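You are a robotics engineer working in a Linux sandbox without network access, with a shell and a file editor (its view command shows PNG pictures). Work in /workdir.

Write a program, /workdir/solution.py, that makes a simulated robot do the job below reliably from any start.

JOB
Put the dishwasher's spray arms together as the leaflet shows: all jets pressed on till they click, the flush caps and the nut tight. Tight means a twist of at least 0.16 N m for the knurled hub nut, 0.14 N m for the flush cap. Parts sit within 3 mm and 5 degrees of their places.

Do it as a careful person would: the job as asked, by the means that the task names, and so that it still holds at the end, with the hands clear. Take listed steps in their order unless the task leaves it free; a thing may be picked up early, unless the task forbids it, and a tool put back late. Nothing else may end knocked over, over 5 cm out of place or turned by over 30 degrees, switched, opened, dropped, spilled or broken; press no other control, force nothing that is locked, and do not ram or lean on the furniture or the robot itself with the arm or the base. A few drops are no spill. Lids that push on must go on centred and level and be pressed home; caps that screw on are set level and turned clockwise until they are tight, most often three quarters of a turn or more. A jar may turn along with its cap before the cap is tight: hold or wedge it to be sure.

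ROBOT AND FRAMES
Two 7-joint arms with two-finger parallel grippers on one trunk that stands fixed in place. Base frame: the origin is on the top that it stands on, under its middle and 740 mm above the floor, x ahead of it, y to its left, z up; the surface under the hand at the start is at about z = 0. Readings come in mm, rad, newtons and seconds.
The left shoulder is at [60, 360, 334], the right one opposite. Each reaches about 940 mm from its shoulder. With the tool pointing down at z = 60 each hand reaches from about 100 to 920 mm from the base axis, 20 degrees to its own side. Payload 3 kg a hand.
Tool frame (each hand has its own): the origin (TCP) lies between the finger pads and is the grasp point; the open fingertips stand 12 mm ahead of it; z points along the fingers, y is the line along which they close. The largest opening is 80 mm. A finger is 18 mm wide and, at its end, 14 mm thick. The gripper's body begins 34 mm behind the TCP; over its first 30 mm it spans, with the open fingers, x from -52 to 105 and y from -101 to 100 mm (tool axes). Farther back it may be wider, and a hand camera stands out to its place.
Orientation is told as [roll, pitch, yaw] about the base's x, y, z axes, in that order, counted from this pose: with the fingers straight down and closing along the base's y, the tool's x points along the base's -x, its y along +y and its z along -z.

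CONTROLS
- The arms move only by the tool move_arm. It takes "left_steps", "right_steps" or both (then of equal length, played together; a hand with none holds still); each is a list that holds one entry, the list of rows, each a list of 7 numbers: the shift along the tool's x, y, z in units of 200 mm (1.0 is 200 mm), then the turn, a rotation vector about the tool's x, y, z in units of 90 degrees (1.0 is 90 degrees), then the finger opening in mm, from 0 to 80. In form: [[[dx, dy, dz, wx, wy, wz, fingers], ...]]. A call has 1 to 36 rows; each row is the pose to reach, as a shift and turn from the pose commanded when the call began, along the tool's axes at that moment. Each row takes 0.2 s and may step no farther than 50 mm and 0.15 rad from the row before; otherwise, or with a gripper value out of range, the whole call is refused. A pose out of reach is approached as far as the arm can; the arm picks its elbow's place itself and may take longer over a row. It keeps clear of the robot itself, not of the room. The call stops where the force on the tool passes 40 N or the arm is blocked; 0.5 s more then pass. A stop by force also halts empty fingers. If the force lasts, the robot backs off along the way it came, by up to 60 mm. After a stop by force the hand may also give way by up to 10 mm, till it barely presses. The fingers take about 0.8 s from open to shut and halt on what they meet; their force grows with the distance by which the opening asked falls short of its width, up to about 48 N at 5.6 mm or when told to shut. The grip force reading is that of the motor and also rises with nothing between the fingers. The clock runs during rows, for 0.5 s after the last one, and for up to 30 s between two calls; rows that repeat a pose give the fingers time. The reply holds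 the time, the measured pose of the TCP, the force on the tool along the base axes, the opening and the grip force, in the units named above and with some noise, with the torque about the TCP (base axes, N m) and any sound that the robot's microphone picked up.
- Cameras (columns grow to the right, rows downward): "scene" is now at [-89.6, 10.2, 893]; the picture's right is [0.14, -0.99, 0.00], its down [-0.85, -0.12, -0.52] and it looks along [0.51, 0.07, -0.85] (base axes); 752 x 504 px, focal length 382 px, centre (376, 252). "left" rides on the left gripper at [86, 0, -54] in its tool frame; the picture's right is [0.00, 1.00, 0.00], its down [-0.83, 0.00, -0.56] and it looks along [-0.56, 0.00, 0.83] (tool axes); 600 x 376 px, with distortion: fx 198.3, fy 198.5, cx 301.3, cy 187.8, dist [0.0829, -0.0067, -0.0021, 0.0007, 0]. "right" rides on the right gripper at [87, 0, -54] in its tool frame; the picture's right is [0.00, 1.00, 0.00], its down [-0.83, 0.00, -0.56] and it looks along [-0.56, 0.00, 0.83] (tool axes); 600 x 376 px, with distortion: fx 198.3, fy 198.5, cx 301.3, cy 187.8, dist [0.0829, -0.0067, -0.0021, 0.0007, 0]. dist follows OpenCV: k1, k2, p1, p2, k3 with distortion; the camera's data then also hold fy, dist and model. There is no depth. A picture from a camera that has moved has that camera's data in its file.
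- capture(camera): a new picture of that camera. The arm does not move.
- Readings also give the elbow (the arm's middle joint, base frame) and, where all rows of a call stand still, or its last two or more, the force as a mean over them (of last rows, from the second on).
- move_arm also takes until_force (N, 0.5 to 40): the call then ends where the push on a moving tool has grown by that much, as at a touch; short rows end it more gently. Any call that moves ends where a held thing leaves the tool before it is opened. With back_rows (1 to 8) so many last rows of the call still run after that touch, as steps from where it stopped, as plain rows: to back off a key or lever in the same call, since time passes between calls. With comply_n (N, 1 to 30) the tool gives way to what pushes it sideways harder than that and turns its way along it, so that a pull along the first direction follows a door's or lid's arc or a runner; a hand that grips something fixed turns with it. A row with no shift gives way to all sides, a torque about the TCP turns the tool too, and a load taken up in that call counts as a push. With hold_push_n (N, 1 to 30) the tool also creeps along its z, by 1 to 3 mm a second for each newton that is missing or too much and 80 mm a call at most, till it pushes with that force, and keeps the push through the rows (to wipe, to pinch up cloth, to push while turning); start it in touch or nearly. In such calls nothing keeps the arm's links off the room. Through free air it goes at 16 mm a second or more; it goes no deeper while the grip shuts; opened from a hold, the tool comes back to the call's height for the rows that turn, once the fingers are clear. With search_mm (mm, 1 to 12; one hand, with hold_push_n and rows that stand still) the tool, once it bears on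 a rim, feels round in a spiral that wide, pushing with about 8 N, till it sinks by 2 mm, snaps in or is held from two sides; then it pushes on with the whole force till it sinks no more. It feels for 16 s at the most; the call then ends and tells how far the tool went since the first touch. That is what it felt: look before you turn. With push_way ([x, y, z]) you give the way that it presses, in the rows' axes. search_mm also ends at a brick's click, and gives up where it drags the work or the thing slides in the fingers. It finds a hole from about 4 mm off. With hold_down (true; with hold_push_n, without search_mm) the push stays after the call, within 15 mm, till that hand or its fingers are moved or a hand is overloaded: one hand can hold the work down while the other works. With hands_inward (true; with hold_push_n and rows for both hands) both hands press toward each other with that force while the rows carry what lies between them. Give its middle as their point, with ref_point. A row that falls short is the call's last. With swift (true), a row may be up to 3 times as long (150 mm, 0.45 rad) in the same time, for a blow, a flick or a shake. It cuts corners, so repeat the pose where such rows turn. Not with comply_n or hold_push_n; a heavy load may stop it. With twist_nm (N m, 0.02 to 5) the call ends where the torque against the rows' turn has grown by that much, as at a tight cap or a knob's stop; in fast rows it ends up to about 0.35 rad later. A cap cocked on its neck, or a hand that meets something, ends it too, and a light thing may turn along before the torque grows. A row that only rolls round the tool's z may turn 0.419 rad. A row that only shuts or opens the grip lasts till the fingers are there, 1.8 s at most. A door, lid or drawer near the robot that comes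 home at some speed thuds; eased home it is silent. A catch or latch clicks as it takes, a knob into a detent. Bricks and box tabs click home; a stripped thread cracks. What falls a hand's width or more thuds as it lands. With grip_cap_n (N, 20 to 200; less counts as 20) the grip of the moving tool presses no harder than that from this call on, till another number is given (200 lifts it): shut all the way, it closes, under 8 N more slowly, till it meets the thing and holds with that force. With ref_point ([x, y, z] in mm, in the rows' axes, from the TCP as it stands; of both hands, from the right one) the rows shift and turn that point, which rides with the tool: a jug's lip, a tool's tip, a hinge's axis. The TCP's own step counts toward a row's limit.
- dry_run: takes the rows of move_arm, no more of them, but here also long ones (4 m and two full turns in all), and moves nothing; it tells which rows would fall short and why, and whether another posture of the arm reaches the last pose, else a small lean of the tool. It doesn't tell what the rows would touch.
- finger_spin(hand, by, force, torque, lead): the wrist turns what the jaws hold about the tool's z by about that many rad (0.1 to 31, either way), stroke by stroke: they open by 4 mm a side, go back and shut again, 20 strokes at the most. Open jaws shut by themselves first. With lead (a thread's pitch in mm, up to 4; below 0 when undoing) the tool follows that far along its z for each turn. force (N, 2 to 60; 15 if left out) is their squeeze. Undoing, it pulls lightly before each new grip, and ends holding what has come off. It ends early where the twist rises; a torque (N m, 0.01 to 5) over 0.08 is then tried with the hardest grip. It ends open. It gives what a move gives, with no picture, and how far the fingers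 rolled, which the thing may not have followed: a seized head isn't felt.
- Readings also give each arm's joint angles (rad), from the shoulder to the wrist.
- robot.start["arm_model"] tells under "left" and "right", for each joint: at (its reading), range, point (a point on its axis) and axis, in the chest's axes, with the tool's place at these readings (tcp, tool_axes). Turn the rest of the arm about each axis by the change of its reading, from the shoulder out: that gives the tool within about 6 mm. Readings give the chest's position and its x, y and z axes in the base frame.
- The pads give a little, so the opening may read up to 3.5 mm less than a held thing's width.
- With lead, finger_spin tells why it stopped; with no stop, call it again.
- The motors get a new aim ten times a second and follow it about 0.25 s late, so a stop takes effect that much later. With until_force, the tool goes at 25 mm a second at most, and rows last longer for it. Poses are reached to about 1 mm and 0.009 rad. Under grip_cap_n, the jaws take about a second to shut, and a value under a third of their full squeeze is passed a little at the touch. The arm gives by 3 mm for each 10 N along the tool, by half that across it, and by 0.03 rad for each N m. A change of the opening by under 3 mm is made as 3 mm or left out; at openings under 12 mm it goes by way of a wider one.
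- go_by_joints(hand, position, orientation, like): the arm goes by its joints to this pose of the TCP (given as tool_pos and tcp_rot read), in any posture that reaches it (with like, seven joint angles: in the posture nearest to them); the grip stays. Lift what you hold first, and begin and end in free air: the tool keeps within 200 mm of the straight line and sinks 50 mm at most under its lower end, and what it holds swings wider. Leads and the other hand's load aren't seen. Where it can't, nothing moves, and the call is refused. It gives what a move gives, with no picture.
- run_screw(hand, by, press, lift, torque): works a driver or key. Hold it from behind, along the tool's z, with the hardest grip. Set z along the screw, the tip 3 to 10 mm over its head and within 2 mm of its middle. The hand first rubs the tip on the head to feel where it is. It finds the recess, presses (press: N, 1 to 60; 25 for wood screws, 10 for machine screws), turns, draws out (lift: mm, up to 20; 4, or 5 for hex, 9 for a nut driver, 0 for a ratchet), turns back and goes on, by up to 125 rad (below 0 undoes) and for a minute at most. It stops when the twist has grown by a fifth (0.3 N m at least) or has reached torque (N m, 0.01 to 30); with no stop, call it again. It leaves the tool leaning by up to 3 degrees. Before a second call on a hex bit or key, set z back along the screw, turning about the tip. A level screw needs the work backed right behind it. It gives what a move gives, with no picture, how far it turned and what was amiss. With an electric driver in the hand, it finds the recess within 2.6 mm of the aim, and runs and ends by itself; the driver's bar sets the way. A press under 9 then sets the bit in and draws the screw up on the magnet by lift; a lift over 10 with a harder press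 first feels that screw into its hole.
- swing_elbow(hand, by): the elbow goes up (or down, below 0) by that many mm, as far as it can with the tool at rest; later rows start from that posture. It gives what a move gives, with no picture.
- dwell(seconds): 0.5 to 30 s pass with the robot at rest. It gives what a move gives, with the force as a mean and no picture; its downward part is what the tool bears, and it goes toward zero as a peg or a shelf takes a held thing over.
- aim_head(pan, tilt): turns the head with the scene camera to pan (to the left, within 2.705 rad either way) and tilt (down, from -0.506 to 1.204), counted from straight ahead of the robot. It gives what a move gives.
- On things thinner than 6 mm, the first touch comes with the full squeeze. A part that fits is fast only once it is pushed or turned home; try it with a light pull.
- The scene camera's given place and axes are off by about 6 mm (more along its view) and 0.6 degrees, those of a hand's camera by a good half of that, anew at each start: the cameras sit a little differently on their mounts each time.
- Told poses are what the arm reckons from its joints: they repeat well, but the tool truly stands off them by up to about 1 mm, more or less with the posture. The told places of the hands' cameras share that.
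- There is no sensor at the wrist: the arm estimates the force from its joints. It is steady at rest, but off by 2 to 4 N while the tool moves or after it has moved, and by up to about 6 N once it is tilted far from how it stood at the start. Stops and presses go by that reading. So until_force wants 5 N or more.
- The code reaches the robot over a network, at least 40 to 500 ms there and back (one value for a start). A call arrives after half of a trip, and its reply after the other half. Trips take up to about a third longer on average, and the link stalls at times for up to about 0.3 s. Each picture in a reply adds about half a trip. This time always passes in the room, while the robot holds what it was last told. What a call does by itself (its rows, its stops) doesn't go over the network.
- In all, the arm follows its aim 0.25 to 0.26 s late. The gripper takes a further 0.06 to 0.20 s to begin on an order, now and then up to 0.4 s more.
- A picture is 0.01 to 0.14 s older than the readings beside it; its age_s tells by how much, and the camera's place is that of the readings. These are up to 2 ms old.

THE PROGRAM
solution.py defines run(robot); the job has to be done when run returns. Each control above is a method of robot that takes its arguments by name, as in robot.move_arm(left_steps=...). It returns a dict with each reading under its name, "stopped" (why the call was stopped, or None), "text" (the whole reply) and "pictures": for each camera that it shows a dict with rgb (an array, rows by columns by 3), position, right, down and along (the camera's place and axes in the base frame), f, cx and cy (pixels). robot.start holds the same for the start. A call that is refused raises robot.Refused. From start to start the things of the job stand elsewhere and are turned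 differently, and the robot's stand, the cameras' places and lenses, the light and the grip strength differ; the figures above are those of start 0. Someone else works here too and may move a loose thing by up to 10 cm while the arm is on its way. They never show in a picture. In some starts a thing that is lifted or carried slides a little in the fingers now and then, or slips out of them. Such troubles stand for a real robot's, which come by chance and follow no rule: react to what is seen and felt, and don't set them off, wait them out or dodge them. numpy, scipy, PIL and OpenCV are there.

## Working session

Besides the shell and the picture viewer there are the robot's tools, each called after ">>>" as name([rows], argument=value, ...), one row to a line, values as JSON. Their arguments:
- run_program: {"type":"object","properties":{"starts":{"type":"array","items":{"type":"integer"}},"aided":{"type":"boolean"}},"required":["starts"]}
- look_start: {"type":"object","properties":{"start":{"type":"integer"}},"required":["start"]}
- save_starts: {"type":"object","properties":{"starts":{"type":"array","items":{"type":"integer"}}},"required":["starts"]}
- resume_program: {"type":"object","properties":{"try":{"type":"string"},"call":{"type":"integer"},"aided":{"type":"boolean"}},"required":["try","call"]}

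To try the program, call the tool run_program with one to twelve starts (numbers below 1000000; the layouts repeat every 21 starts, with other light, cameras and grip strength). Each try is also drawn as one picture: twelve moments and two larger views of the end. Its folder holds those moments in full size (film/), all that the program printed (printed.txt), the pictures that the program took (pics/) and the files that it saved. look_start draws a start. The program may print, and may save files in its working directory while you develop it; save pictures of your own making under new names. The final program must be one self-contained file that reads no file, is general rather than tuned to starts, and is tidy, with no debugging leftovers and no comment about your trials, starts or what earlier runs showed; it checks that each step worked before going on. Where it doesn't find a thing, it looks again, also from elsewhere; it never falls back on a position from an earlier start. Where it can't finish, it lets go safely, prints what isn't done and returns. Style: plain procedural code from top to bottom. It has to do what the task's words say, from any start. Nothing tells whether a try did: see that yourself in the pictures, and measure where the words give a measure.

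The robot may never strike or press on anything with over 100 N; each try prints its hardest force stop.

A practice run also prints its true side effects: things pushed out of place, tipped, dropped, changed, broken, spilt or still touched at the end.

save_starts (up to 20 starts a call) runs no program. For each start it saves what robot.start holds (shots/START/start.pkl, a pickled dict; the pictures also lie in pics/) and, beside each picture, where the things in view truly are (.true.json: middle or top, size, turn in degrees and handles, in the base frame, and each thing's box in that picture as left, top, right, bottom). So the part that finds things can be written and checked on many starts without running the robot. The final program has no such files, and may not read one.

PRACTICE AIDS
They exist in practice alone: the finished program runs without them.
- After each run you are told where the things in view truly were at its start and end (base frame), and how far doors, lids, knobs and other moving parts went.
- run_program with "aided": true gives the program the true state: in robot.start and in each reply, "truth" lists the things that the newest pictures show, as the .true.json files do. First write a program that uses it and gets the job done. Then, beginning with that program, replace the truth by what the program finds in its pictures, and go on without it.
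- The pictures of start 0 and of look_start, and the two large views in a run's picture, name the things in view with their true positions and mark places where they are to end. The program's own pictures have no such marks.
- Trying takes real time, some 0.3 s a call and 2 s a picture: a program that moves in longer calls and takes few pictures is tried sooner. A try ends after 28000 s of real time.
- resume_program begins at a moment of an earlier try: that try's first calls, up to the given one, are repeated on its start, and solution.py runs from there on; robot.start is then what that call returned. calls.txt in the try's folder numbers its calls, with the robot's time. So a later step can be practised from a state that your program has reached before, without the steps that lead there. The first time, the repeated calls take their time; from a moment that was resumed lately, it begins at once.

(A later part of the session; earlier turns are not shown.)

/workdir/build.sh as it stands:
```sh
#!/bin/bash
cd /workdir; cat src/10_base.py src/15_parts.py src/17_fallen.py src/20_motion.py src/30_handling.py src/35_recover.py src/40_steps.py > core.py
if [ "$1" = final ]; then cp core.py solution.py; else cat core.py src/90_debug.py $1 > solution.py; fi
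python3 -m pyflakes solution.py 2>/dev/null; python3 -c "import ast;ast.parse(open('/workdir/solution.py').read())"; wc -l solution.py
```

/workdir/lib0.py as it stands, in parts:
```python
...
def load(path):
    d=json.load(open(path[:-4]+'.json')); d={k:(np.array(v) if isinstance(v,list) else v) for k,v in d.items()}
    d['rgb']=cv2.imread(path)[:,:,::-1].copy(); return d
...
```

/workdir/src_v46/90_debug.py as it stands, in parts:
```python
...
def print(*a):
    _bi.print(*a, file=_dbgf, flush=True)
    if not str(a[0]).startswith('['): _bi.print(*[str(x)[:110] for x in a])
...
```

>>> run_program(starts=[140,141,142,143,144,145,146,147,148,149,150,151])

```text
start 140: the program ran to its end; ended at 1291 s after 1007 calls; force stops 0; side effects: none; picture: runs/046_start140/film.png
truly, at the start (base frame, mm): wash arm middle [464.0, 110.0, 34.0], turned -87.0 degrees; hub seal middle [345.0, -273.0, 14.0], turned -90.0 degrees; rinse arm middle [457.0, -196.0, 15.0], turned -90.0 degrees; bearing washer middle [399.0, -273.0, 14.0], turned -90.0 degrees; knurled hub nut middle [457.0, -273.0, 11.0], turned -90.0 degrees; blue wash jet middle [330.0, 538.0, 13.0], turned -88.0 degrees; blue wash jet middle [327.0, 431.0, 13.0], turned 144.0 degrees; blue wash jet middle [387.0, 539.0, 13.0], turned -88.0 degrees; blue wash jet middle [580.0, 307.0, 9.0], turned 178.0 degrees; blue wash jet middle [445.0, 541.0, 13.0], turned -88.0 degrees; blue wash jet middle [444.0, 444.0, 13.0], turned 24.0 degrees; flush cap middle [517.0, -273.0, 11.0], turned -90.0 degrees; flush cap middle [575.0, -274.0, 11.0], turned -90.0 degrees; red rinse jet middle [502.0, 543.0, 13.0], turned -88.0 degrees; white rinse jet middle [365.0, 379.0, 9.0],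 turned -89.0 degrees; white rinse jet middle [560.0, 545.0, 13.0], turned -88.0 degrees
truly, at the end (base frame, mm): wash arm middle [461.0, 104.0, 34.0], turned -87.0 degrees; rinse arm middle [461.0, 104.0, 43.0], turned -88.0 degrees; bearing washer middle [461.0, 104.0, 50.0], turned -84.0 degrees; knurled hub nut middle [461.0, 104.0, 59.0], turned -90.0 degrees; blue wash jet middle [457.0, 174.0, 29.0], turned -88.0 degrees; blue wash jet middle [456.0, 216.0, 29.0], turned 143.0 degrees; blue wash jet middle [464.0, 34.0, 29.0], turned -89.0 degrees; blue wash jet middle [454.0, 258.0, 29.0], turned 178.0 degrees; blue wash jet middle [466.0, -8.0, 29.0], turned -88.0 degrees; blue wash jet middle [468.0, -50.0, 29.0], turned 23.0 degrees; flush cap middle [470.0, -104.0, 27.0], turned -90.0 degrees; flush cap middle [451.0, 312.0, 27.0], turned -90.0 degrees; red rinse jet middle [585.0, 109.0, 56.0], turned -88.0 degrees; white rinse jet middle [389.0, 101.0, 56.0], turned -89.0 degrees; white rinse jet middle [533.0, 107.0, 56.0], turned -88.0 degrees; red rinse jet middle [337.0, 99.0, 56.0], turned 167.0 degrees
truly, parts that move: salad spinner lid turns from 0 (shut) to 105 (open) degrees: -0 at the start, -0 to -0 on the way, -0 at the end
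The spray arms are assembled.

start 141: the program ran to its end; ended at 5724 s after 3277 calls; force stops 0; side effects: none; picture: runs/046_start141/film.png
truly, at the start (base frame, mm): wash arm middle [447.0, 17.0, 34.0], turned -95.0 degrees; hub seal middle [328.0, -360.0, 14.0], turned -90.0 degrees; rinse arm middle [440.0, -283.0, 15.0], turned -90.0 degrees; bearing washer middle [382.0, -360.0, 14.0], turned -90.0 degrees; knurled hub nut middle [440.0, -360.0, 11.0], turned -90.0 degrees; blue wash jet middle [325.0, 410.0, 13.0], turned -90.0 degrees; blue wash jet middle [440.0, 278.0, 9.0], turned 170.0 degrees; blue wash jet middle [382.0, 410.0, 13.0], turned -90.0 degrees; blue wash jet middle [421.0, 356.0, 13.0], turned -69.0 degrees; blue wash jet middle [440.0, 410.0, 13.0], turned -90.0 degrees; blue wash jet middle [574.0, 230.0, 9.0], turned 60.0 degrees; flush cap middle [500.0, -360.0, 11.0], turned -90.0 degrees; flush cap middle [558.0, -360.0, 11.0], turned -90.0 degrees; red rinse jet middle [497.0, 410.0, 13.0], turned -90.0 degrees; white rinse jet middle [532.0, 279.0, 9.0], turned -16.0 degrees; white rinse jet middle [555.0, 410.0, 13.0], turned -90.0 degrees
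truly, at the end (base frame, mm): wash arm middle [452.0, 7.0, 34.0], turned -93.0 degrees; rinse arm middle [453.0, 7.0, 43.0], turned -92.0 degrees; knurled hub nut middle [452.0, 7.0, 59.0], turned -82.0 degrees; blue wash jet middle [455.0, 77.0, 29.0], turned -87.0 degrees; blue wash jet middle [457.0, 119.0, 29.0], turned -96.0 degrees; blue wash jet middle [449.0, -63.0, 29.0], turned -87.0 degrees; blue wash jet middle [445.0, -147.0, 29.0], turned -66.0 degrees; blue wash jet middle [447.0, -105.0, 29.0], turned -87.0 degrees; blue wash jet middle [459.0, 161.0, 29.0], turned 65.0 degrees; flush cap middle [443.0, -201.0, 27.0], turned -85.0 degrees; flush cap middle [461.0, 215.0, 27.0], turned -86.0 degrees; red rinse jet middle [416.0, 627.0, 13.0], turned 78.0 degrees; white rinse jet middle [399.0, 444.0, 9.0], turned 172.0 degrees; white rinse jet middle [381.0, 10.0, 56.0], turned -85.0 degrees; red rinse jet middle [139.0, 506.0, 9.0], turned -96.0 degrees; grey jet tray middle [364.0, 570.0, 6.0], turned -95.0 degrees
truly, parts that move: salad spinner lid turns from 0 (shut) to 105 (open) degrees: -0 at the start, -0 to -0 on the way, -0 at the end; salad spinner basket turns from 0 (shut) to 360 (open) degrees: -0 at the start, -0 to -0 on the way, -0 at the end
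press on the blue jet at 112 mm: the grip missed the blue jet
press on the white jet at 72 mm: the grip missed the white jet
press on the white jet at 72 mm: the white jet does not go on
while clearing the hands: the white jet slipped out of the fingers
press on the white jet at 72 mm: no loose white jet is to be seen
press on the white jet at 72 mm: no loose white jet is to be seen
press on the white jet at 72 mm: no loose white jet is to be seen
press on the white jet at 72 mm: the fingers find no room beside the white jet
press on the white jet at 72 mm: no loose white jet is to be seen
press on the white jet at 72 mm: no loose white jet is to be seen
press on the white jet at 72 mm: the fingers find no room beside the white jet
press on the white jet at 72 mm: no loose white jet is to be seen
Not done: press on the white jet at 72 mm; press on the red jet at 124 mm; press on the red jet at -124 mm

start 142: the program ran to its end; ended at 1438 s after 1142 calls; force stops 0; side effects: none; picture: runs/046_start142/film.png
truly, at the start (base frame, mm): wash arm middle [457.0, 16.0, 34.0], turned -90.0 degrees; hub seal middle [360.0, -371.0, 14.0], turned -90.0 degrees; rinse arm middle [472.0, -294.0, 15.0], turned -90.0 degrees; bearing washer middle [414.0, -371.0, 14.0], turned -90.0 degrees; knurled hub nut middle [472.0, -371.0, 11.0], turned -90.0 degrees; blue wash jet middle [352.0, 430.0, 13.0], turned -83.0 degrees; blue wash jet middle [531.0, 151.0, 9.0], turned -10.0 degrees; blue wash jet middle [409.0, 437.0, 13.0], turned -83.0 degrees; blue wash jet middle [386.0, 353.0, 13.0], turned -83.0 degrees; blue wash jet middle [466.0, 445.0, 13.0], turned -83.0 degrees; blue wash jet middle [432.0, 280.0, 9.0], turned -70.0 degrees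; flush cap middle [532.0, -372.0, 11.0], turned -90.0 degrees; flush cap middle [590.0, -372.0, 11.0], turned -90.0 degrees; red rinse jet middle [523.0, 452.0, 13.0], turned -83.0 degrees; white rinse jet middle [593.0, 220.0, 9.0], turned 15.0 degrees; white rinse jet middle [580.0, 459.0, 13.0], turned -83.0 degrees
truly, at the end (base frame, mm): wash arm middle [466.0, 7.0, 34.0], turned -92.0 degrees; rinse arm middle [466.0, 8.0, 43.0], turned -92.0 degrees; bearing washer middle [466.0, 7.0, 50.0], turned -92.0 degrees; knurled hub nut middle [466.0, 7.0, 59.0], turned -89.0 degrees; blue wash jet middle [471.0, 119.0, 29.0], turned -84.0 degrees; blue wash jet middle [462.0, -105.0, 29.0], turned -12.0 degrees; blue wash jet middle [469.0, 77.0, 29.0], turned -84.0 degrees; blue wash jet middle [460.0, -147.0, 29.0], turned -83.0 degrees; blue wash jet middle [472.0, 161.0, 29.0], turned -81.0 degrees; blue wash jet middle [463.0, -63.0, 29.0], turned -72.0 degrees; flush cap middle [458.0, -200.0, 27.0], turned -93.0 degrees; flush cap middle [474.0, 215.0, 27.0], turned -92.0 degrees; red rinse jet middle [590.0, 3.0, 56.0], turned -82.0 degrees; white rinse jet middle [538.0, 5.0, 56.0], turned 16.0 degrees; white rinse jet middle [394.0, 10.0, 56.0], turned -82.0 degrees; red rinse jet middle [342.0, 12.0, 56.0], turned 119.0 degrees
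press on the blue jet at -154 mm: the blue jet has slid in the fingers
tighten the left flush cap: the grip missed it
The spray arms are assembled.

start 143: the program ran to its end; ended at 1288 s after 1048 calls; force stops 0; side effects: none; picture: runs/046_start143/film.png
truly, at the start (base frame, mm): wash arm middle [492.0, 114.0, 34.0], turned -89.0 degrees; hub seal middle [344.0, -257.0, 14.0], turned -93.0 degrees; rinse arm middle [460.0, -186.0, 15.0], turned -93.0 degrees; bearing washer middle [398.0, -260.0, 14.0], turned -93.0 degrees; knurled hub nut middle [456.0, -263.0, 11.0], turned -93.0 degrees; blue wash jet middle [321.0, 536.0, 13.0], turned -92.0 degrees; blue wash jet middle [540.0, 455.0, 13.0], turned -126.0 degrees; blue wash jet middle [378.0, 533.0, 13.0], turned -92.0 degrees; blue wash jet middle [356.0, 374.0, 9.0], turned 176.0 degrees; blue wash jet middle [435.0, 531.0, 13.0], turned -92.0 degrees; blue wash jet middle [495.0, 452.0, 13.0], turned 80.0 degrees; flush cap middle [516.0, -266.0, 11.0], turned -93.0 degrees; flush cap middle [574.0, -270.0, 11.0], turned -93.0 degrees; red rinse jet middle [493.0, 529.0, 13.0], turned -92.0 degrees; white rinse jet middle [589.0, 260.0, 9.0], turned -91.0 degrees; white rinse jet middle [550.0, 527.0, 13.0], turned -92.0 degrees
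truly, at the end (base frame, mm): wash arm middle [487.0, 109.0, 34.0], turned -88.0 degrees; hub seal middle [487.0, 109.0, 30.0], turned -93.0 degrees; rinse arm middle [488.0, 109.0, 43.0], turned -88.0 degrees; bearing washer middle [488.0, 109.0, 50.0], turned -91.0 degrees; knurled hub nut middle [487.0, 109.0, 59.0], turned -93.0 degrees; blue wash jet middle [490.0, -3.0, 29.0], turned -92.0 degrees; blue wash jet middle [484.0, 221.0, 29.0], turned -125.0 degrees; blue wash jet middle [491.0, -45.0, 29.0], turned -92.0 degrees; blue wash jet middle [483.0, 263.0, 29.0], turned 175.0 degrees; blue wash jet middle [489.0, 39.0, 29.0], turned -92.0 degrees; blue wash jet middle [485.0, 179.0, 29.0], turned 80.0 degrees; flush cap middle [493.0, -99.0, 27.0], turned -93.0 degrees; flush cap middle [481.0, 317.0, 27.0], turned -93.0 degrees; red rinse jet middle [612.0, 114.0, 56.0], turned -93.0 degrees; white rinse jet middle [560.0, 112.0, 56.0], turned -91.0 degrees; white rinse jet middle [416.0, 106.0, 56.0], turned -92.0 degrees
The spray arms are assembled.

start 144: the program ran to its end; ended at 1523 s after 990 calls; force stops 0; side effects: none; picture: runs/046_start144/film.png
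truly, at the start (base frame, mm): wash arm middle [462.0, 121.0, 34.0], turned -95.0 degrees; hub seal middle [343.0, -269.0, 14.0], turned -91.0 degrees; rinse arm middle [456.0, -194.0, 15.0], turned -91.0 degrees; bearing washer middle [397.0, -270.0, 14.0], turned -91.0 degrees; knurled hub nut middle [455.0, -271.0, 11.0], turned -91.0 degrees; blue wash jet middle [353.0, 527.0, 13.0], turned -94.0 degrees; blue wash jet middle [467.0, 420.0, 13.0], turned 102.0 degrees; blue wash jet middle [410.0, 523.0, 13.0], turned -94.0 degrees; blue wash jet middle [341.0, 423.0, 13.0], turned -101.0 degrees; blue wash jet middle [467.0, 518.0, 13.0], turned -94.0 degrees; blue wash jet middle [563.0, 334.0, 9.0], turned 56.0 degrees; flush cap middle [515.0, -272.0, 11.0], turned -91.0 degrees; flush cap middle [573.0, -273.0, 11.0], turned -91.0 degrees; red rinse jet middle [525.0, 514.0, 13.0], turned -94.0 degrees; white rinse jet middle [392.0, 436.0, 13.0], turned -7.0 degrees; white rinse jet middle [582.0, 510.0, 13.0], turned -94.0 degrees
truly, at the end (base frame, mm): wash arm middle [460.0, 119.0, 34.0], turned -94.0 degrees; rinse arm middle [459.0, 119.0, 43.0], turned -94.0 degrees; bearing washer middle [459.0, 119.0, 50.0], turned -90.0 degrees; knurled hub nut middle [460.0, 119.0, 59.0], turned -90.0 degrees; blue wash jet middle [453.0, 7.0, 29.0], turned -94.0 degrees; blue wash jet middle [467.0, 231.0, 29.0], turned 103.0 degrees; blue wash jet middle [450.0, -35.0, 29.0], turned -93.0 degrees; blue wash jet middle [455.0, 49.0, 29.0], turned -99.0 degrees; blue wash jet middle [464.0, 189.0, 29.0], turned -95.0 degrees; blue wash jet middle [469.0, 273.0, 29.0], turned 60.0 degrees; flush cap middle [447.0, -89.0, 27.0], turned -90.0 degrees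; flush cap middle [473.0, 326.0, 27.0], turned -90.0 degrees; red rinse jet middle [335.0, 128.0, 56.0], turned -94.0 degrees; white rinse jet middle [387.0, 124.0, 56.0], turned -7.0 degrees; white rinse jet middle [531.0, 114.0, 56.0], turned -95.0 degrees; red rinse jet middle [583.0, 111.0, 56.0], turned 159.0 degrees
truly, parts that move: burger press plunger slides from 0 (shut) to 85 (open) mm: -0 at the start, -0 to -0 on the way, -0 at the end; salad spinner lid turns from 0 (shut) to 105 (open) degrees: -0 at the start, -0 to -0 on the way, -0 at the end; salad spinner basket turns from 0 (shut) to 360 (open) degrees: -0 at the start, -0 to -0 on the way, -0 at the end
The spray arms are assembled.

start 145: the program ran to its end; ended at 1515 s after 1118 calls; force stops 0; side effects: none; picture: runs/046_start145/film.png
truly, at the start (base frame, mm): wash arm middle [425.0, -75.0, 34.0], turned -95.0 degrees; hub seal middle [359.0, -468.0, 14.0], turned -90.0 degrees; rinse arm middle [471.0, -391.0, 15.0], turned -90.0 degrees; bearing washer middle [413.0, -468.0, 14.0], turned -90.0 degrees; knurled hub nut middle [471.0, -468.0, 11.0], turned -90.0 degrees; blue wash jet middle [319.0, 359.0, 13.0], turned -93.0 degrees; blue wash jet middle [459.0, 255.0, 13.0], turned -105.0 degrees; blue wash jet middle [376.0, 355.0, 13.0], turned -93.0 degrees; blue wash jet middle [536.0, 255.0, 13.0], turned 96.0 degrees; blue wash jet middle [433.0, 352.0, 13.0], turned -93.0 degrees; blue wash jet middle [536.0, 123.0, 9.0], turned -89.0 degrees; flush cap middle [531.0, -468.0, 11.0], turned -90.0 degrees; flush cap middle [589.0, -468.0, 11.0], turned -90.0 degrees; red rinse jet middle [491.0, 349.0, 13.0], turned -93.0 degrees; white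 rinse jet middle [568.0, 75.0, 9.0], turned -143.0 degrees; white rinse jet middle [548.0, 345.0, 13.0], turned -93.0 degrees
truly, at the end (base frame, mm): wash arm middle [427.0, -74.0, 34.0], turned -101.0 degrees; rinse arm middle [427.0, -74.0, 43.0], turned -101.0 degrees; bearing washer middle [427.0, -74.0, 50.0], turned -90.0 degrees; knurled hub nut middle [427.0, -74.0, 59.0], turned -91.0 degrees; blue wash jet middle [457.0, 77.0, 29.0], turned -98.0 degrees; blue wash jet middle [397.0, -225.0, 29.0], turned -111.0 degrees; blue wash jet middle [441.0, -5.0, 29.0], turned -99.0 degrees; blue wash jet middle [406.0, -184.0, 29.0], turned 90.0 degrees; blue wash jet middle [449.0, 36.0, 29.0], turned -104.0 degrees; blue wash jet middle [414.0, -142.0, 29.0], turned -94.0 degrees; flush cap middle [387.0, -278.0, 27.0], turned -95.0 degrees; flush cap middle [468.0, 130.0, 27.0], turned -95.0 degrees; red rinse jet middle [548.0, -97.0, 56.0], turned -93.0 degrees; white rinse jet middle [497.0, -87.0, 56.0], turned -143.0 degrees; white rinse jet middle [356.0, -60.0, 56.0], turned -92.0 degrees; red rinse jet middle [305.0, -50.0, 56.0], turned -140.0 degrees
press on the blue jet at 112 mm: the blue jet slipped out of the fingers
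press on the blue jet at 154 mm: the blue jet is no longer where it was seen
press on the white jet at 72 mm: the right hand did not get to [303. -50.  93.]: out of reach
The spray arms are assembled.

start 146: the program ran to its end; ended at 2003 s after 1229 calls; force stops 0; side effects: none; picture: runs/046_start146/film.png
truly, at the start (base frame, mm): wash arm middle [469.0, 126.0, 34.0], turned -86.0 degrees; hub seal middle [363.0, -264.0, 14.0], turned -91.0 degrees; rinse arm middle [477.0, -189.0, 15.0], turned -91.0 degrees; bearing washer middle [417.0, -265.0, 14.0], turned -91.0 degrees; knurled hub nut middle [475.0, -266.0, 11.0], turned -91.0 degrees; blue wash jet middle [325.0, 528.0, 13.0], turned -90.0 degrees; blue wash jet middle [493.0, 455.0, 13.0], turned -151.0 degrees; blue wash jet middle [382.0, 528.0, 13.0], turned -90.0 degrees; blue wash jet middle [575.0, 446.0, 13.0], turned 132.0 degrees; blue wash jet middle [440.0, 528.0, 13.0], turned -90.0 degrees; blue wash jet middle [340.0, 374.0, 9.0], turned 150.0 degrees; flush cap middle [535.0, -267.0, 11.0], turned -91.0 degrees; flush cap middle [593.0, -268.0, 11.0], turned -91.0 degrees; red rinse jet middle [497.0, 527.0, 13.0], turned -90.0 degrees; white rinse jet middle [581.0, 287.0, 9.0], turned 37.0 degrees; white rinse jet middle [555.0, 527.0, 13.0], turned -90.0 degrees
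truly, at the end (base frame, mm): wash arm middle [467.0, 137.0, 34.0], turned -86.0 degrees; rinse arm middle [467.0, 137.0, 43.0], turned 94.0 degrees; bearing washer middle [467.0, 137.0, 50.0], turned -91.0 degrees; knurled hub nut middle [467.0, 137.0, 59.0], turned -91.0 degrees; blue wash jet middle [475.0, 25.0, 29.0], turned -90.0 degrees; blue wash jet middle [462.0, 207.0, 29.0], turned -153.0 degrees; blue wash jet middle [478.0, -17.0, 29.0], turned -107.0 degrees; blue wash jet middle [456.0, 291.0, 29.0], turned 132.0 degrees; blue wash jet middle [472.0, 67.0, 29.0], turned -90.0 degrees; blue wash jet middle [459.0, 249.0, 29.0], turned 151.0 degrees; flush cap middle [482.0, -70.0, 27.0], turned -91.0 degrees; flush cap middle [452.0, 344.0, 27.0], turned -92.0 degrees; red rinse jet middle [343.0, 129.0, 56.0], turned -91.0 degrees; white rinse jet middle [539.0, 142.0, 56.0], turned 38.0 degrees; white rinse jet middle [395.0, 132.0, 56.0], turned -90.0 degrees; red rinse jet middle [591.0, 145.0, 56.0], turned 131.0 degrees
press on the blue jet at 70 mm: the blue jet does not go on
put on the rinse arm: the rinse arm slipped out of the fingers
put on the rinse arm: it is not in its place
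The spray arms are assembled.

start 147: the program ran to its end; ended at 1658 s after 1019 calls; force stops 0; side effects: none; picture: runs/046_start147/film.png
truly, at the start (base frame, mm): wash arm middle [482.0, 114.0, 34.0], turned -88.0 degrees; hub seal middle [365.0, -265.0, 14.0], turned -89.0 degrees; rinse arm middle [476.0, -186.0, 15.0], turned -89.0 degrees; bearing washer middle [419.0, -264.0, 14.0], turned -89.0 degrees; knurled hub nut middle [477.0, -263.0, 11.0], turned -89.0 degrees; blue wash jet middle [338.0, 523.0, 13.0], turned -88.0 degrees; blue wash jet middle [350.0, 369.0, 9.0], turned 54.0 degrees; blue wash jet middle [396.0, 525.0, 13.0], turned -88.0 degrees; blue wash jet middle [502.0, 450.0, 13.0], turned 107.0 degrees; blue wash jet middle [453.0, 527.0, 13.0], turned -88.0 degrees; blue wash jet middle [519.0, 371.0, 9.0], turned -4.0 degrees; flush cap middle [537.0, -263.0, 11.0], turned -89.0 degrees; flush cap middle [595.0, -262.0, 11.0], turned -89.0 degrees; red rinse jet middle [511.0, 529.0, 13.0], turned -88.0 degrees; white rinse jet middle [584.0, 314.0, 9.0], turned 49.0 degrees; white rinse jet middle [568.0, 531.0, 13.0], turned -88.0 degrees
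truly, at the end (base frame, mm): wash arm middle [482.0, 116.0, 34.0], turned -88.0 degrees; rinse arm middle [482.0, 116.0, 43.0], turned -88.0 degrees; bearing washer middle [482.0, 116.0, 50.0], turned -88.0 degrees; knurled hub nut middle [482.0, 116.0, 59.0], turned -88.0 degrees; blue wash jet middle [488.0, -38.0, 29.0], turned -88.0 degrees; blue wash jet middle [485.0, 46.0, 29.0], turned 54.0 degrees; blue wash jet middle [486.0, 4.0, 29.0], turned -82.0 degrees; blue wash jet middle [478.0, 228.0, 29.0], turned 107.0 degrees; blue wash jet middle [480.0, 186.0, 29.0], turned -88.0 degrees; blue wash jet middle [477.0, 270.0, 29.0], turned -7.0 degrees; flush cap middle [490.0, -92.0, 27.0], turned -88.0 degrees; flush cap middle [475.0, 324.0, 27.0], turned -88.0 degrees; red rinse jet middle [358.0, 111.0, 56.0], turned -88.0 degrees; white rinse jet middle [554.0, 119.0, 56.0], turned 49.0 degrees; white rinse jet middle [410.0, 113.0, 56.0], turned -86.0 degrees; red rinse jet middle [606.0, 121.0, 56.0], turned 54.0 degrees
press on the blue jet at -154 mm: the blue jet is no longer where it was seen
The spray arms are assembled.

start 148: the program ran to its end; ended at 1515 s after 1018 calls; force stops 0; side effects: none; picture: runs/046_start148/film.png
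truly, at the start (base frame, mm): wash arm middle [452.0, 33.0, 34.0], turned 89.0 degrees; hub seal middle [376.0, -363.0, 14.0], turned -88.0 degrees; rinse arm middle [485.0, -282.0, 15.0], turned -88.0 degrees; bearing washer middle [430.0, -361.0, 14.0], turned -88.0 degrees; knurled hub nut middle [488.0, -358.0, 11.0], turned -88.0 degrees; blue wash jet middle [325.0, 410.0, 13.0], turned -90.0 degrees; blue wash jet middle [551.0, 155.0, 9.0], turned -118.0 degrees; blue wash jet middle [383.0, 410.0, 13.0], turned -90.0 degrees; blue wash jet middle [549.0, 225.0, 9.0], turned 117.0 degrees; blue wash jet middle [440.0, 410.0, 13.0], turned -90.0 degrees; blue wash jet middle [414.0, 303.0, 13.0], turned 108.0 degrees; flush cap middle [548.0, -356.0, 11.0], turned -88.0 degrees; flush cap middle [606.0, -354.0, 11.0], turned -88.0 degrees; red rinse jet middle [498.0, 410.0, 13.0], turned -90.0 degrees; white rinse jet middle [411.0, 349.0, 13.0], turned -4.0 degrees; white rinse jet middle [555.0, 410.0, 13.0], turned -90.0 degrees
truly, at the end (base frame, mm): wash arm middle [455.0, 36.0, 34.0], turned 89.0 degrees; rinse arm middle [454.0, 37.0, 43.0], turned -91.0 degrees; bearing washer middle [454.0, 36.0, 50.0], turned -88.0 degrees; knurled hub nut middle [455.0, 36.0, 59.0], turned -87.0 degrees; blue wash jet middle [456.0, 106.0, 29.0], turned -90.0 degrees; blue wash jet middle [457.0, 190.0, 29.0], turned -116.0 degrees; blue wash jet middle [454.0, -34.0, 29.0], turned -90.0 degrees; blue wash jet middle [456.0, 148.0, 29.0], turned 118.0 degrees; blue wash jet middle [453.0, -76.0, 29.0], turned -90.0 degrees; blue wash jet middle [452.0, -118.0, 29.0], turned 107.0 degrees; flush cap middle [452.0, -172.0, 27.0], turned -87.0 degrees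; flush cap middle [458.0, 244.0, 27.0], turned -87.0 degrees; red rinse jet middle [330.0, 38.0, 56.0], turned -90.0 degrees; white rinse jet middle [382.0, 37.0, 56.0], turned -3.0 degrees; white rinse jet middle [526.0, 36.0, 56.0], turned -90.0 degrees; red rinse jet middle [578.0, 35.0, 56.0], turned 40.0 degrees
The spray arms are assembled.

start 149: the program ran to its end; ended at 4759 s after 3259 calls; force stops 0; side effects: sa jet0 on the floor; picture: runs/046_start149/film.png
truly, at the start (base frame, mm): wash arm middle [437.0, 16.0, 34.0], turned -90.0 degrees; hub seal middle [338.0, -355.0, 14.0], turned -91.0 degrees; rinse arm middle [452.0, -280.0, 15.0], turned -91.0 degrees; bearing washer middle [392.0, -356.0, 14.0], turned -91.0 degrees; knurled hub nut middle [450.0, -357.0, 11.0], turned -91.0 degrees; blue wash jet middle [336.0, 392.0, 13.0], turned -83.0 degrees; blue wash jet middle [357.0, 333.0, 13.0], turned 51.0 degrees; blue wash jet middle [393.0, 399.0, 13.0], turned -83.0 degrees; blue wash jet middle [537.0, 172.0, 9.0], turned -120.0 degrees; blue wash jet middle [450.0, 406.0, 13.0], turned -83.0 degrees; blue wash jet middle [516.0, 236.0, 9.0], turned 33.0 degrees; flush cap middle [510.0, -359.0, 11.0], turned -91.0 degrees; flush cap middle [568.0, -360.0, 11.0], turned -91.0 degrees; red rinse jet middle [507.0, 412.0, 13.0], turned -83.0 degrees; white rinse jet middle [464.0, 348.0, 13.0], turned 44.0 degrees; white rinse jet middle [565.0, 419.0, 13.0], turned -83.0 degrees
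truly, at the end (base frame, mm): wash arm middle [437.0, 14.0, 34.0], turned -89.0 degrees; hub seal middle [338.0, -355.0, 14.0], turned -91.0 degrees; rinse arm middle [452.0, -280.0, 15.0], turned -91.0 degrees; bearing washer middle [392.0, -356.0, 14.0], turned -91.0 degrees; knurled hub nut middle [450.0, -357.0, 11.0], turned -91.0 degrees; blue wash jet middle [438.0, -98.0, 29.0], turned 52.0 degrees; blue wash jet middle [439.0, -140.0, 29.0], turned -82.0 degrees; blue wash jet middle [436.0, 84.0, 29.0], turned -120.0 degrees; blue wash jet middle [438.0, -56.0, 29.0], turned -137.0 degrees; blue wash jet middle [436.0, 126.0, 29.0], turned 33.0 degrees; flush cap middle [510.0, -359.0, 11.0], turned -91.0 degrees; flush cap middle [568.0, -360.0, 11.0], turned -91.0 degrees; red rinse jet middle [507.0, 412.0, 13.0], turned -83.0 degrees; white rinse jet middle [464.0, 348.0, 13.0], turned 44.0 degrees; white rinse jet middle [565.0, 419.0, 13.0], turned -83.0 degrees; red rinse jet middle [510.0, 351.0, 13.0], turned 113.0 degrees
press on the blue jet at -112 mm: the blue jet is no longer where it was seen
press on the blue jet at -70 mm: the blue jet slipped out of the fingers
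press on the blue jet at 154 mm: no loose blue jet is to be seen
press on the blue jet at 154 mm: no loose blue jet is to be seen
press on the blue jet at 154 mm: no loose blue jet is to be seen
press on the blue jet at 154 mm: no loose blue jet is to be seen
press on the blue jet at 154 mm: no loose blue jet is to be seen
press on the blue jet at 154 mm: no loose blue jet is to be seen
press on the blue jet at 154 mm: no loose blue jet is to be seen
press on the blue jet at 154 mm: no loose blue jet is to be seen
press on the blue jet at 154 mm: no loose blue jet is to be seen
press on the blue jet at 154 mm: no loose blue jet is to be seen
Not done: press on the blue jet at 154 mm; put on the right flush cap; tighten the right flush cap; put on the left flush cap; tighten the left flush cap; put on the hub seal; put on the rinse arm; put on the washer; put on the hub nut; tighten the hub nut; press on the white jet at -72 mm; press on the white jet at 72 mm; press on the red jet at 124 mm; press on the red jet at -124 mm

start 150: the program ran to its end; ended at 1331 s after 1007 calls; force stops 0; side effects: none; picture: runs/046_start150/film.png
truly, at the start (base frame, mm): wash arm middle [485.0, 133.0, 34.0], turned -92.0 degrees; hub seal middle [352.0, -257.0, 14.0], turned -93.0 degrees; rinse arm middle [468.0, -187.0, 15.0], turned -93.0 degrees; bearing washer middle [406.0, -260.0, 14.0], turned -93.0 degrees; knurled hub nut middle [464.0, -263.0, 11.0], turned -93.0 degrees; blue wash jet middle [333.0, 501.0, 13.0], turned -86.0 degrees; blue wash jet middle [562.0, 286.0, 9.0], turned -88.0 degrees; blue wash jet middle [391.0, 504.0, 13.0], turned -86.0 degrees; blue wash jet middle [539.0, 407.0, 13.0], turned -59.0 degrees; blue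 wash jet middle [448.0, 508.0, 13.0], turned -86.0 degrees; blue wash jet middle [343.0, 434.0, 13.0], turned -108.0 degrees; flush cap middle [524.0, -267.0, 11.0], turned -93.0 degrees; flush cap middle [582.0, -270.0, 11.0], turned -93.0 degrees; red rinse jet middle [505.0, 511.0, 13.0], turned -86.0 degrees; white rinse jet middle [581.0, 338.0, 9.0], turned -94.0 degrees; white rinse jet middle [563.0, 515.0, 13.0], turned -86.0 degrees
truly, at the end (base frame, mm): wash arm middle [482.0, 131.0, 34.0], turned -93.0 degrees; rinse arm middle [482.0, 131.0, 43.0], turned -93.0 degrees; bearing washer middle [482.0, 131.0, 50.0], turned -89.0 degrees; knurled hub nut middle [482.0, 131.0, 59.0], turned -94.0 degrees; blue wash jet middle [477.0, 19.0, 29.0], turned -86.0 degrees; blue wash jet middle [490.0, 284.0, 29.0], turned -88.0 degrees; blue wash jet middle [475.0, -23.0, 29.0], turned -87.0 degrees; blue wash jet middle [488.0, 242.0, 29.0], turned -60.0 degrees; blue wash jet middle [486.0, 201.0, 29.0], turned -87.0 degrees; blue wash jet middle [479.0, 61.0, 29.0], turned -108.0 degrees; flush cap middle [472.0, -77.0, 27.0], turned -94.0 degrees; flush cap middle [493.0, 338.0, 27.0], turned -93.0 degrees; red rinse jet middle [606.0, 124.0, 56.0], turned -87.0 degrees; white rinse jet middle [554.0, 127.0, 56.0], turned -95.0 degrees; white rinse jet middle [410.0, 135.0, 56.0], turned -87.0 degrees; red rinse jet middle [358.0, 138.0, 56.0], turned -169.0 degrees
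truly, parts that move: burger press plunger slides from 0 (shut) to 85 (open) mm: -0 at the start, -0 to -0 on the way, -0 at the end
The spray arms are assembled.

start 151: the program ran to its end; ended at 1293 s after 1052 calls; force stops 0; side effects: none; picture: runs/046_start151/film.png
truly, at the start (base frame, mm): wash arm middle [420.0, 18.0, 34.0], turned -95.0 degrees; hub seal middle [328.0, -360.0, 14.0], turned -90.0 degrees; rinse arm middle [440.0, -283.0, 15.0], turned -90.0 degrees; bearing washer middle [382.0, -360.0, 14.0], turned -90.0 degrees; knurled hub nut middle [440.0, -360.0, 11.0], turned -90.0 degrees; blue wash jet middle [325.0, 410.0, 13.0], turned -90.0 degrees; blue wash jet middle [565.0, 217.0, 9.0], turned 13.0 degrees; blue wash jet middle [383.0, 410.0, 13.0], turned -90.0 degrees; blue wash jet middle [440.0, 317.0, 13.0], turned -81.0 degrees; blue wash jet middle [440.0, 410.0, 13.0], turned -90.0 degrees; blue wash jet middle [516.0, 241.0, 9.0], turned -167.0 degrees; flush cap middle [500.0, -360.0, 11.0], turned -90.0 degrees; flush cap middle [558.0, -360.0, 11.0], turned -90.0 degrees; red rinse jet middle [498.0, 410.0, 13.0], turned -90.0 degrees; white rinse jet middle [490.0, 313.0, 13.0], turned 22.0 degrees; white rinse jet middle [555.0, 410.0, 13.0], turned -90.0 degrees
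truly, at the end (base frame, mm): wash arm middle [420.0, 16.0, 34.0], turned -96.0 degrees; rinse arm middle [420.0, 16.0, 43.0], turned -96.0 degrees; bearing washer middle [420.0, 16.0, 50.0], turned -89.0 degrees; knurled hub nut middle [420.0, 16.0, 59.0], turned -91.0 degrees; blue wash jet middle [428.0, 86.0, 29.0], turned -91.0 degrees; blue wash jet middle [436.0, 169.0, 29.0], turned 12.0 degrees; blue wash jet middle [413.0, -54.0, 29.0], turned -90.0 degrees; blue wash jet middle [405.0, -137.0, 29.0], turned -83.0 degrees; blue wash jet middle [409.0, -95.0, 29.0], turned -92.0 degrees; blue wash jet middle [432.0, 128.0, 29.0], turned -168.0 degrees; flush cap middle [399.0, -191.0, 27.0], turned 177.0 degrees; flush cap middle [442.0, 223.0, 27.0], turned -91.0 degrees; red rinse jet middle [297.0, 28.0, 56.0], turned -90.0 degrees; white rinse jet middle [349.0, 23.0, 56.0], turned 25.0 degrees; white rinse jet middle [492.0, 9.0, 56.0], turned -89.0 degrees; red rinse jet middle [544.0, 4.0, 56.0], turned -50.0 degrees
put on the right flush cap: the flush cap is no longer where it was seen
put on the right flush cap: the grip missed the flush cap
The spray arms are assembled.
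```

```bash
cd /workdir; wc -l runs/046_start141/calls.txt; sed -n 1,12p runs/046_start141/calls.txt | cut -c1-250; cat runs/046_start141/printed.txt | head -5; ls runs/046_start141/pics | wc -l; ls runs/046_start141/pics | head -8; cat mkres.py
```

```text
3277 runs/046_start141/calls.txt
1 3.0 s move_arm
2 5.3 s move_arm
3 6.5 s dwell
4 6.7 s capture
5 8.0 s move_arm
6 9.2 s dwell
7 9.4 s capture
8 12.3 s move_arm
9 13.6 s dwell
10 13.8 s capture
11 17.4 s move_arm
12 18.6 s dwell
press on the blue jet at 112 mm: the grip missed the blue jet
press on the white jet at 72 mm: the grip missed the white jet
press on the white jet at 72 mm: the white jet does not go on
while clearing the hands: the white jet slipped out of the fingers
press on the white jet at 72 mm: no loose white jet is to be seen
1656
000_left.json
000_left.png
000_right.json
000_right.png
000_scene.json
000_scene.png
005_right.json
005_right.png
"""usage: mkres.py RUN 'step name' [extra.py]  -> builds solution.py that restores the state saved at that step"""
import sys,pickle,base64,subprocess
run,name=sys.argv[1:3]
S=pickle.load(open(f'runs/{run}/saved.pkl','rb'))
name=[k for k in S if name in k][0]
call,st=S[name]
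txt=f'''
import base64 as _b
_ST=_pickle.loads(_b.b64decode({base64.b64encode(pickle.dumps(st))!r}))
_begin=begin
def begin(robot):
    state.update(_ST); state['reply']=robot.start; DBG['calls']={call}
    if 'after_restore' in globals(): after_restore(robot)
_plan=plan
def plan():
    p=_plan(); k=[s[0] for s in p].index({name!r}); return p[k:][:globals().get('NSTEPS',99)]
'''
if len(sys.argv)>3: txt+=open(sys.argv[3]).read()
open('/tmp/res.py','w').write(txt)
subprocess.run(['./build.sh','/tmp/res.py'])
print(run,name,'call',call)
```

```bash
cd /workdir && cat runs/046_start141/pics/005_right.json | head -c 700; echo; cat > picsat.py <<'E'
import sys,glob,json,numpy as np
d=sys.argv[1]; a,b=int(sys.argv[2]),int(sys.argv[3])
calls=[l.split() for l in open(d+'/calls.txt')]
caps=[(int(c[0]),float(c[1])) for c in calls if c[3]=='capture']
fs=sorted((f for f in glob.glob(d+'/pics/*.json') if '/000_' not in f),key=lambda f:int(f.split('/')[-1].split('_')[0]))
for (n,t),f in zip(caps,fs):
    if a<=t<=b:
        j=json.load(open(f)); p=np.array(j['position']); R=np.array([j['right'],j['down'],j['along']])
        Rt=np.array([[0,1,0],[-.83,0,-.56],[-.56,0,.83]]); T=R.T@Rt
        print(n,t,f.split('/')[-1][:-5],(p-T@[86.5,0,-54]).round(), 'yaw',round(np.arctan2(-T[1,0],-T[0,0]),1))
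E
python3 picsat.py runs/046_start141 1080 1420
```

```text
{"position": [352.6, -94.0, 163.8], "right": [-0.0018, 1.0, 0.0009], "down": [0.8284, 0.0009, 0.5601], "along": [0.5601, 0.0018, -0.8284], "f": 198.3, "cx": 301.3, "cy": 187.8, "fy": 198.5, "dist": [0.0829, -0.0067, -0.0021, 0.0007, 0], "model": "radial", "age_s": 0.048}
834 1213.7 894_left [450.  14. 109.] yaw -0.0
837 1216.7 897_left [379.  22. 124.] yaw 0.0
840 1220.8 900_left [402. 356. 130.] yaw -0.0
842 1222.5 902_left [402. 356. 130.] yaw -0.0
845 1225.7 905_left [530. 357. 129.] yaw 0.0
848 1228.5 908_left [531. 297. 129.] yaw -0.0
851 1231.4 911_left [558. 410.  95.] yaw 0.0
854 1236.3 914_left [557. 409.  40.] yaw 0.0
860 1245.5 920_left [451.  12. 108.] yaw 0.0
863 1248.5 923_left [379.  22. 124.] yaw -0.0
869 1261.9 930_left [378.  22.  75.] yaw 0.0
883 1277.8 944_left [450.  13. 109.] yaw -0.0
886 1280.8 947_left [379.  21. 124.] yaw 0.0
890 1286.0 951_left [450.  13. 109.] yaw 0.0
893 1289.0 954_left [522.   3. 124.] yaw 0.0
896 1293.7 957_left [533. 410. 129.] yaw -0.0
899 1296.4 960_left [531. 350. 129.] yaw 0.0
902 1299.1 963_left [533. 280.  94.] yaw 0.0
909 1307.8 970_left [534. 280.  37.] yaw -0.0
917 1325.8 978_left [449.  13. 106.] yaw -0.0
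920 1328.7 982_left [522.   4. 124.] yaw 0.0
923 1333.0 985_left [532. 280. 130.] yaw 0.0
926 1335.8 988_left [531. 220. 129.] yaw 0.0
929 1338.5 991_left [533. 278.  95.] yaw 0.0
938 1357.2 1000_left [451.  14. 108.] yaw -0.0
941 1360.2 1003_left [522.   6. 124.] yaw -0.0
949 1373.3 1011_left [523.   7. 101.] yaw 0.0
961 1412.1 1024_left [449.   9. 109.] yaw 0.0
964 1415.0 1027_left [526.   5. 124.] yaw 0.0
```

```bash
cd /workdir && cat mont.py | head -20; python3 - <<'E'
import cv2,numpy as np
ns=['960','963','970','978','991','1000','1003','1011','1024']
ims=[]
for n in ns:
    im=cv2.imread(f'runs/046_start141/pics/{n}_left.png'); cv2.putText(im,n,(5,20),0,0.7,(0,0,255),2); ims.append(im)
cv2.imwrite('v/a.png',np.vstack([np.hstack(ims[i:i+3]) for i in (0,3,6)]))
E
sed -n 900,962p runs/046_start141/calls.txt | tr '\n' ';'
```

```text
import sys,cv2,numpy as np
# mont.py out cols scale [crop x0,y0,x1,y1|-] files...
out,cols,sc,crop=sys.argv[1],int(sys.argv[2]),float(sys.argv[3]),sys.argv[4]
ims=[]
for f in sys.argv[5:]:
    im=cv2.imread(f)
    if crop!='-':
        x0,y0,x1,y1=map(int,crop.split(',')); im=im[y0:y1,x0:x1]
    im=cv2.resize(im,None,fx=sc,fy=sc,interpolation=cv2.INTER_CUBIC)
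    im=(255*np.clip(im/max(60,np.percentile(im,99.5)),0,1)**0.75).astype('u1')
    cv2.putText(im,'/'.join(f.split('/')[-3::2]),(3,14),0,0.45,(0,255,255),1)
    ims.append(im)
h=max(i.shape[0] for i in ims); w=max(i.shape[1] for i in ims)
ims=[cv2.copyMakeBorder(i,0,h-i.shape[0],0,w-i.shape[1],0) for i in ims]
while len(ims)%cols: ims.append(ims[0]*0)
cv2.imwrite(out,np.vstack([np.hstack(ims[k:k+cols]) for k in range(0,len(ims),cols)]))
900 1297.7 s move_arm;901 1298.9 s dwell;902 1299.1 s capture;903 1302.6 s move_arm;904 1303.5 s move_arm;905 1304.4 s move_arm;906 1305.3 s move_arm;907 1306.3 s move_arm;908 1307.6 s dwell;909 1307.8 s capture;910 1310.0 s move_arm;911 1315.7 s move_arm;912 1317.3 s move_arm;913 1318.7 s move_arm;914 1321.2 s move_arm;915 1324.3 s move_arm;916 1325.5 s dwell;917 1325.8 s capture;918 1327.3 s move_arm;919 1328.5 s dwell;920 1328.7 s capture;921 1331.5 s move_arm;922 1332.8 s dwell;923 1333.0 s capture;924 1334.3 s move_arm;925 1335.5 s dwell;926 1335.8 s capture;927 1337.0 s move_arm;928 1338.2 s dwell;929 1338.5 s capture;930 1339.5 s move_arm;931 1340.4 s move_arm;932 1344.1 s move_arm;933 1346.2 s move_arm;934 1352.0 s move_arm;935 1353.3 s move_arm;936 1355.8 s move_arm;937 1357.0 s dwell;938 1357.2 s capture;939 1358.8 s move_arm;940 1360.0 s dwell;941 1360.2 s capture;942 1362.3 s move_arm;943 1364.8 s move_arm;944 1366.7 s move_arm;945 1368.8 s move_arm;946 1370.3 s move_arm;947 1371.8 s move_arm;948 1373.0 s dwell;949 1373.3 s capture;950 1374.9 s move_arm;951 1376.4 s move_arm;952 1393.7 s move_arm;953 1395.2 s move_arm;954 1397.6 s move_arm;955 1401.3 s move_arm;956 1403.3 s move_arm;957 1404.3 s move_arm;958 1408.8 s move_arm;959 1410.7 s move_arm;960 1411.9 s dwell;961 1412.1 s capture;962 1413.6 s move_arm;
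```

View /workdir/v/a.png

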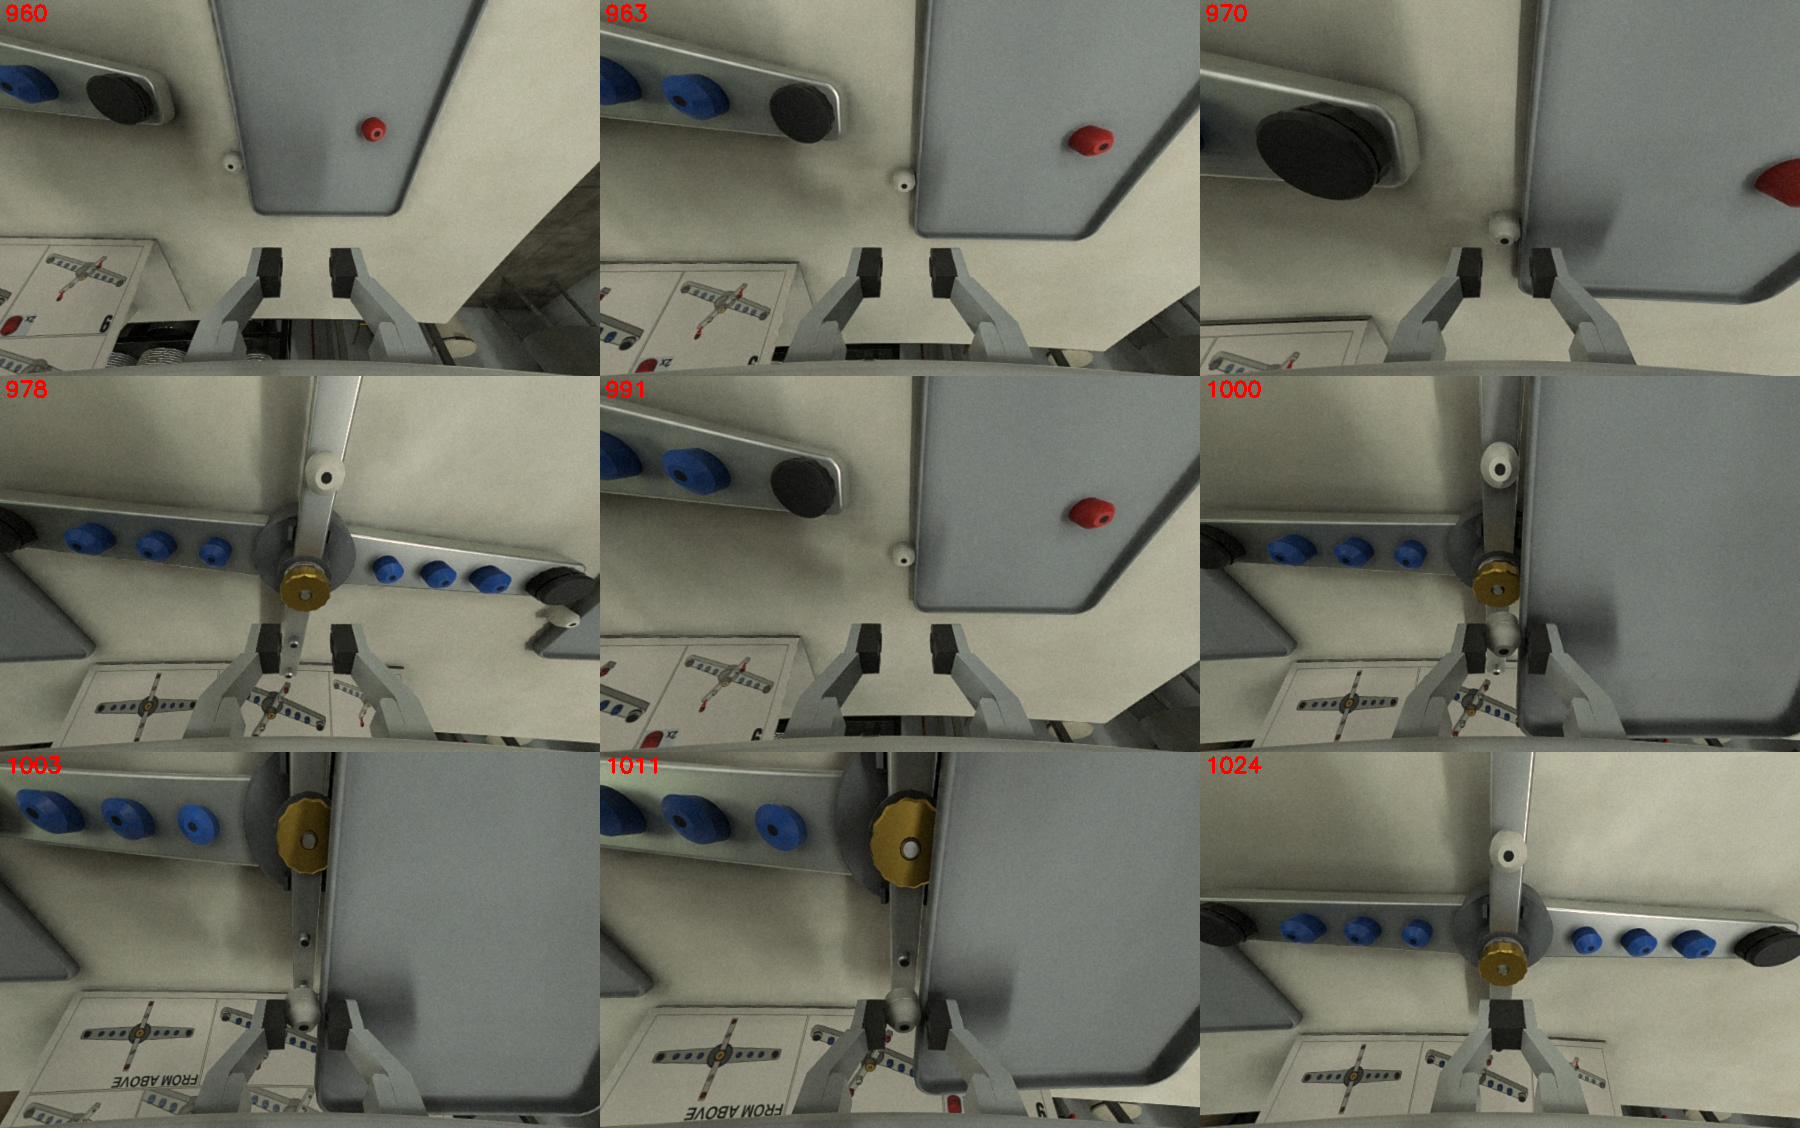

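```bash
cd /workdir && python3 picsat.py runs/046_start149 150 420
```

```text
128 154.9 151_left [356. 335.  41.] yaw 0.0
134 163.4 158_left [438. -95. 108.] yaw 0.0
141 171.4 166_left [437. -95.  46.] yaw 0.0
154 182.9 180_left [437. -95. 111.] yaw -0.0
157 185.7 183_left [435. -53. 110.] yaw 0.0
160 190.3 187_left [354. 334. 129.] yaw 0.0
163 192.6 190_left [355. 275. 129.] yaw -0.0
166 194.9 193_left [410. 355.  94.] yaw 0.0
169 199.1 196_left [411. 355.  41.] yaw 0.0
177 213.6 206_left [438. -52. 106.] yaw 0.0
181 221.0 210_right [ 290. -459.  130.] yaw 0.0
184 223.4 213_right [ 401. -459.  131.] yaw -0.0
187 226.1 217_right [ 530. -459.  130.] yaw -0.0
190 229.7 220_right [ 290. -320.  130.] yaw 0.0
193 232.1 223_right [ 401. -319.  131.] yaw 0.0
196 234.7 226_right [ 530. -318.  130.] yaw 0.0
200 241.8 231_left [ 288. -149.  128.] yaw 0.0
204 245.4 235_left [ 400. -150.  129.] yaw -0.0
207 247.9 238_left [ 529. -149.  129.] yaw -0.0
210 251.6 241_left [290.  20. 129.] yaw -0.0
213 254.3 245_left [399.  21. 128.] yaw -0.0
216 256.8 248_left [529.  20. 129.] yaw -0.0
219 260.5 251_left [289. 191. 130.] yaw 0.0
222 262.8 254_left [400. 191. 129.] yaw -0.0
225 265.4 257_left [529. 191. 129.] yaw -0.0
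228 269.0 261_left [289. 360. 130.] yaw 0.0
231 271.4 264_left [399. 360. 129.] yaw -0.0
234 274.1 267_left [530. 361. 129.] yaw -0.0
237 277.6 270_left [290. 520. 129.] yaw -0.0
240 280.0 273_left [399. 521. 129.] yaw 0.0
243 283.3 277_left [529. 521. 129.] yaw 0.0
246 287.5 280_left [533. 172. 100.] yaw 1.3
249 292.0 283_left [536. 172.  99.] yaw 0.0
252 295.8 286_left [535. 172.  99.] yaw -1.3
255 307.1 290_left [449. 407.  99.] yaw 1.3
258 310.9 293_left [449. 407.  99.] yaw 0.0
261 314.8 296_left [449. 407.  99.] yaw -1.3
264 325.7 300_left [513. 237. 100.] yaw 1.3
267 329.5 303_left [514. 237. 100.] yaw -0.0
270 333.2 306_left [513. 237.  99.] yaw -1.3
273 344.4 310_left [430. 137.  99.] yaw 1.3
276 348.1 313_left [429. 136.  99.] yaw 0.0
279 351.8 316_left [429. 136.  99.] yaw -1.3
282 358.2 319_left [ 438. -176.   98.] yaw 1.3
285 361.9 323_left [ 439. -176.   99.] yaw 0.0
288 365.6 326_left [ 438. -175.   99.] yaw -1.3
291 374.1 329_left [433.  89.  99.] yaw 1.3
294 378.0 332_left [433.  90.  99.] yaw 0.0
297 381.7 336_left [432.  90.  99.] yaw -1.3
300 387.9 339_left [432. -50.  99.] yaw 1.3
303 391.6 342_left [433. -50.  99.] yaw -0.0
306 395.3 345_left [433. -50. 100.] yaw -1.3
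309 401.2 348_left [435.  16.  99.] yaw 1.3
312 404.9 352_left [437.  16.  99.] yaw 0.0
315 408.8 355_left [435.  15.  99.] yaw -1.3
318 418.2 358_left [489.  35.  99.] yaw 1.3
```

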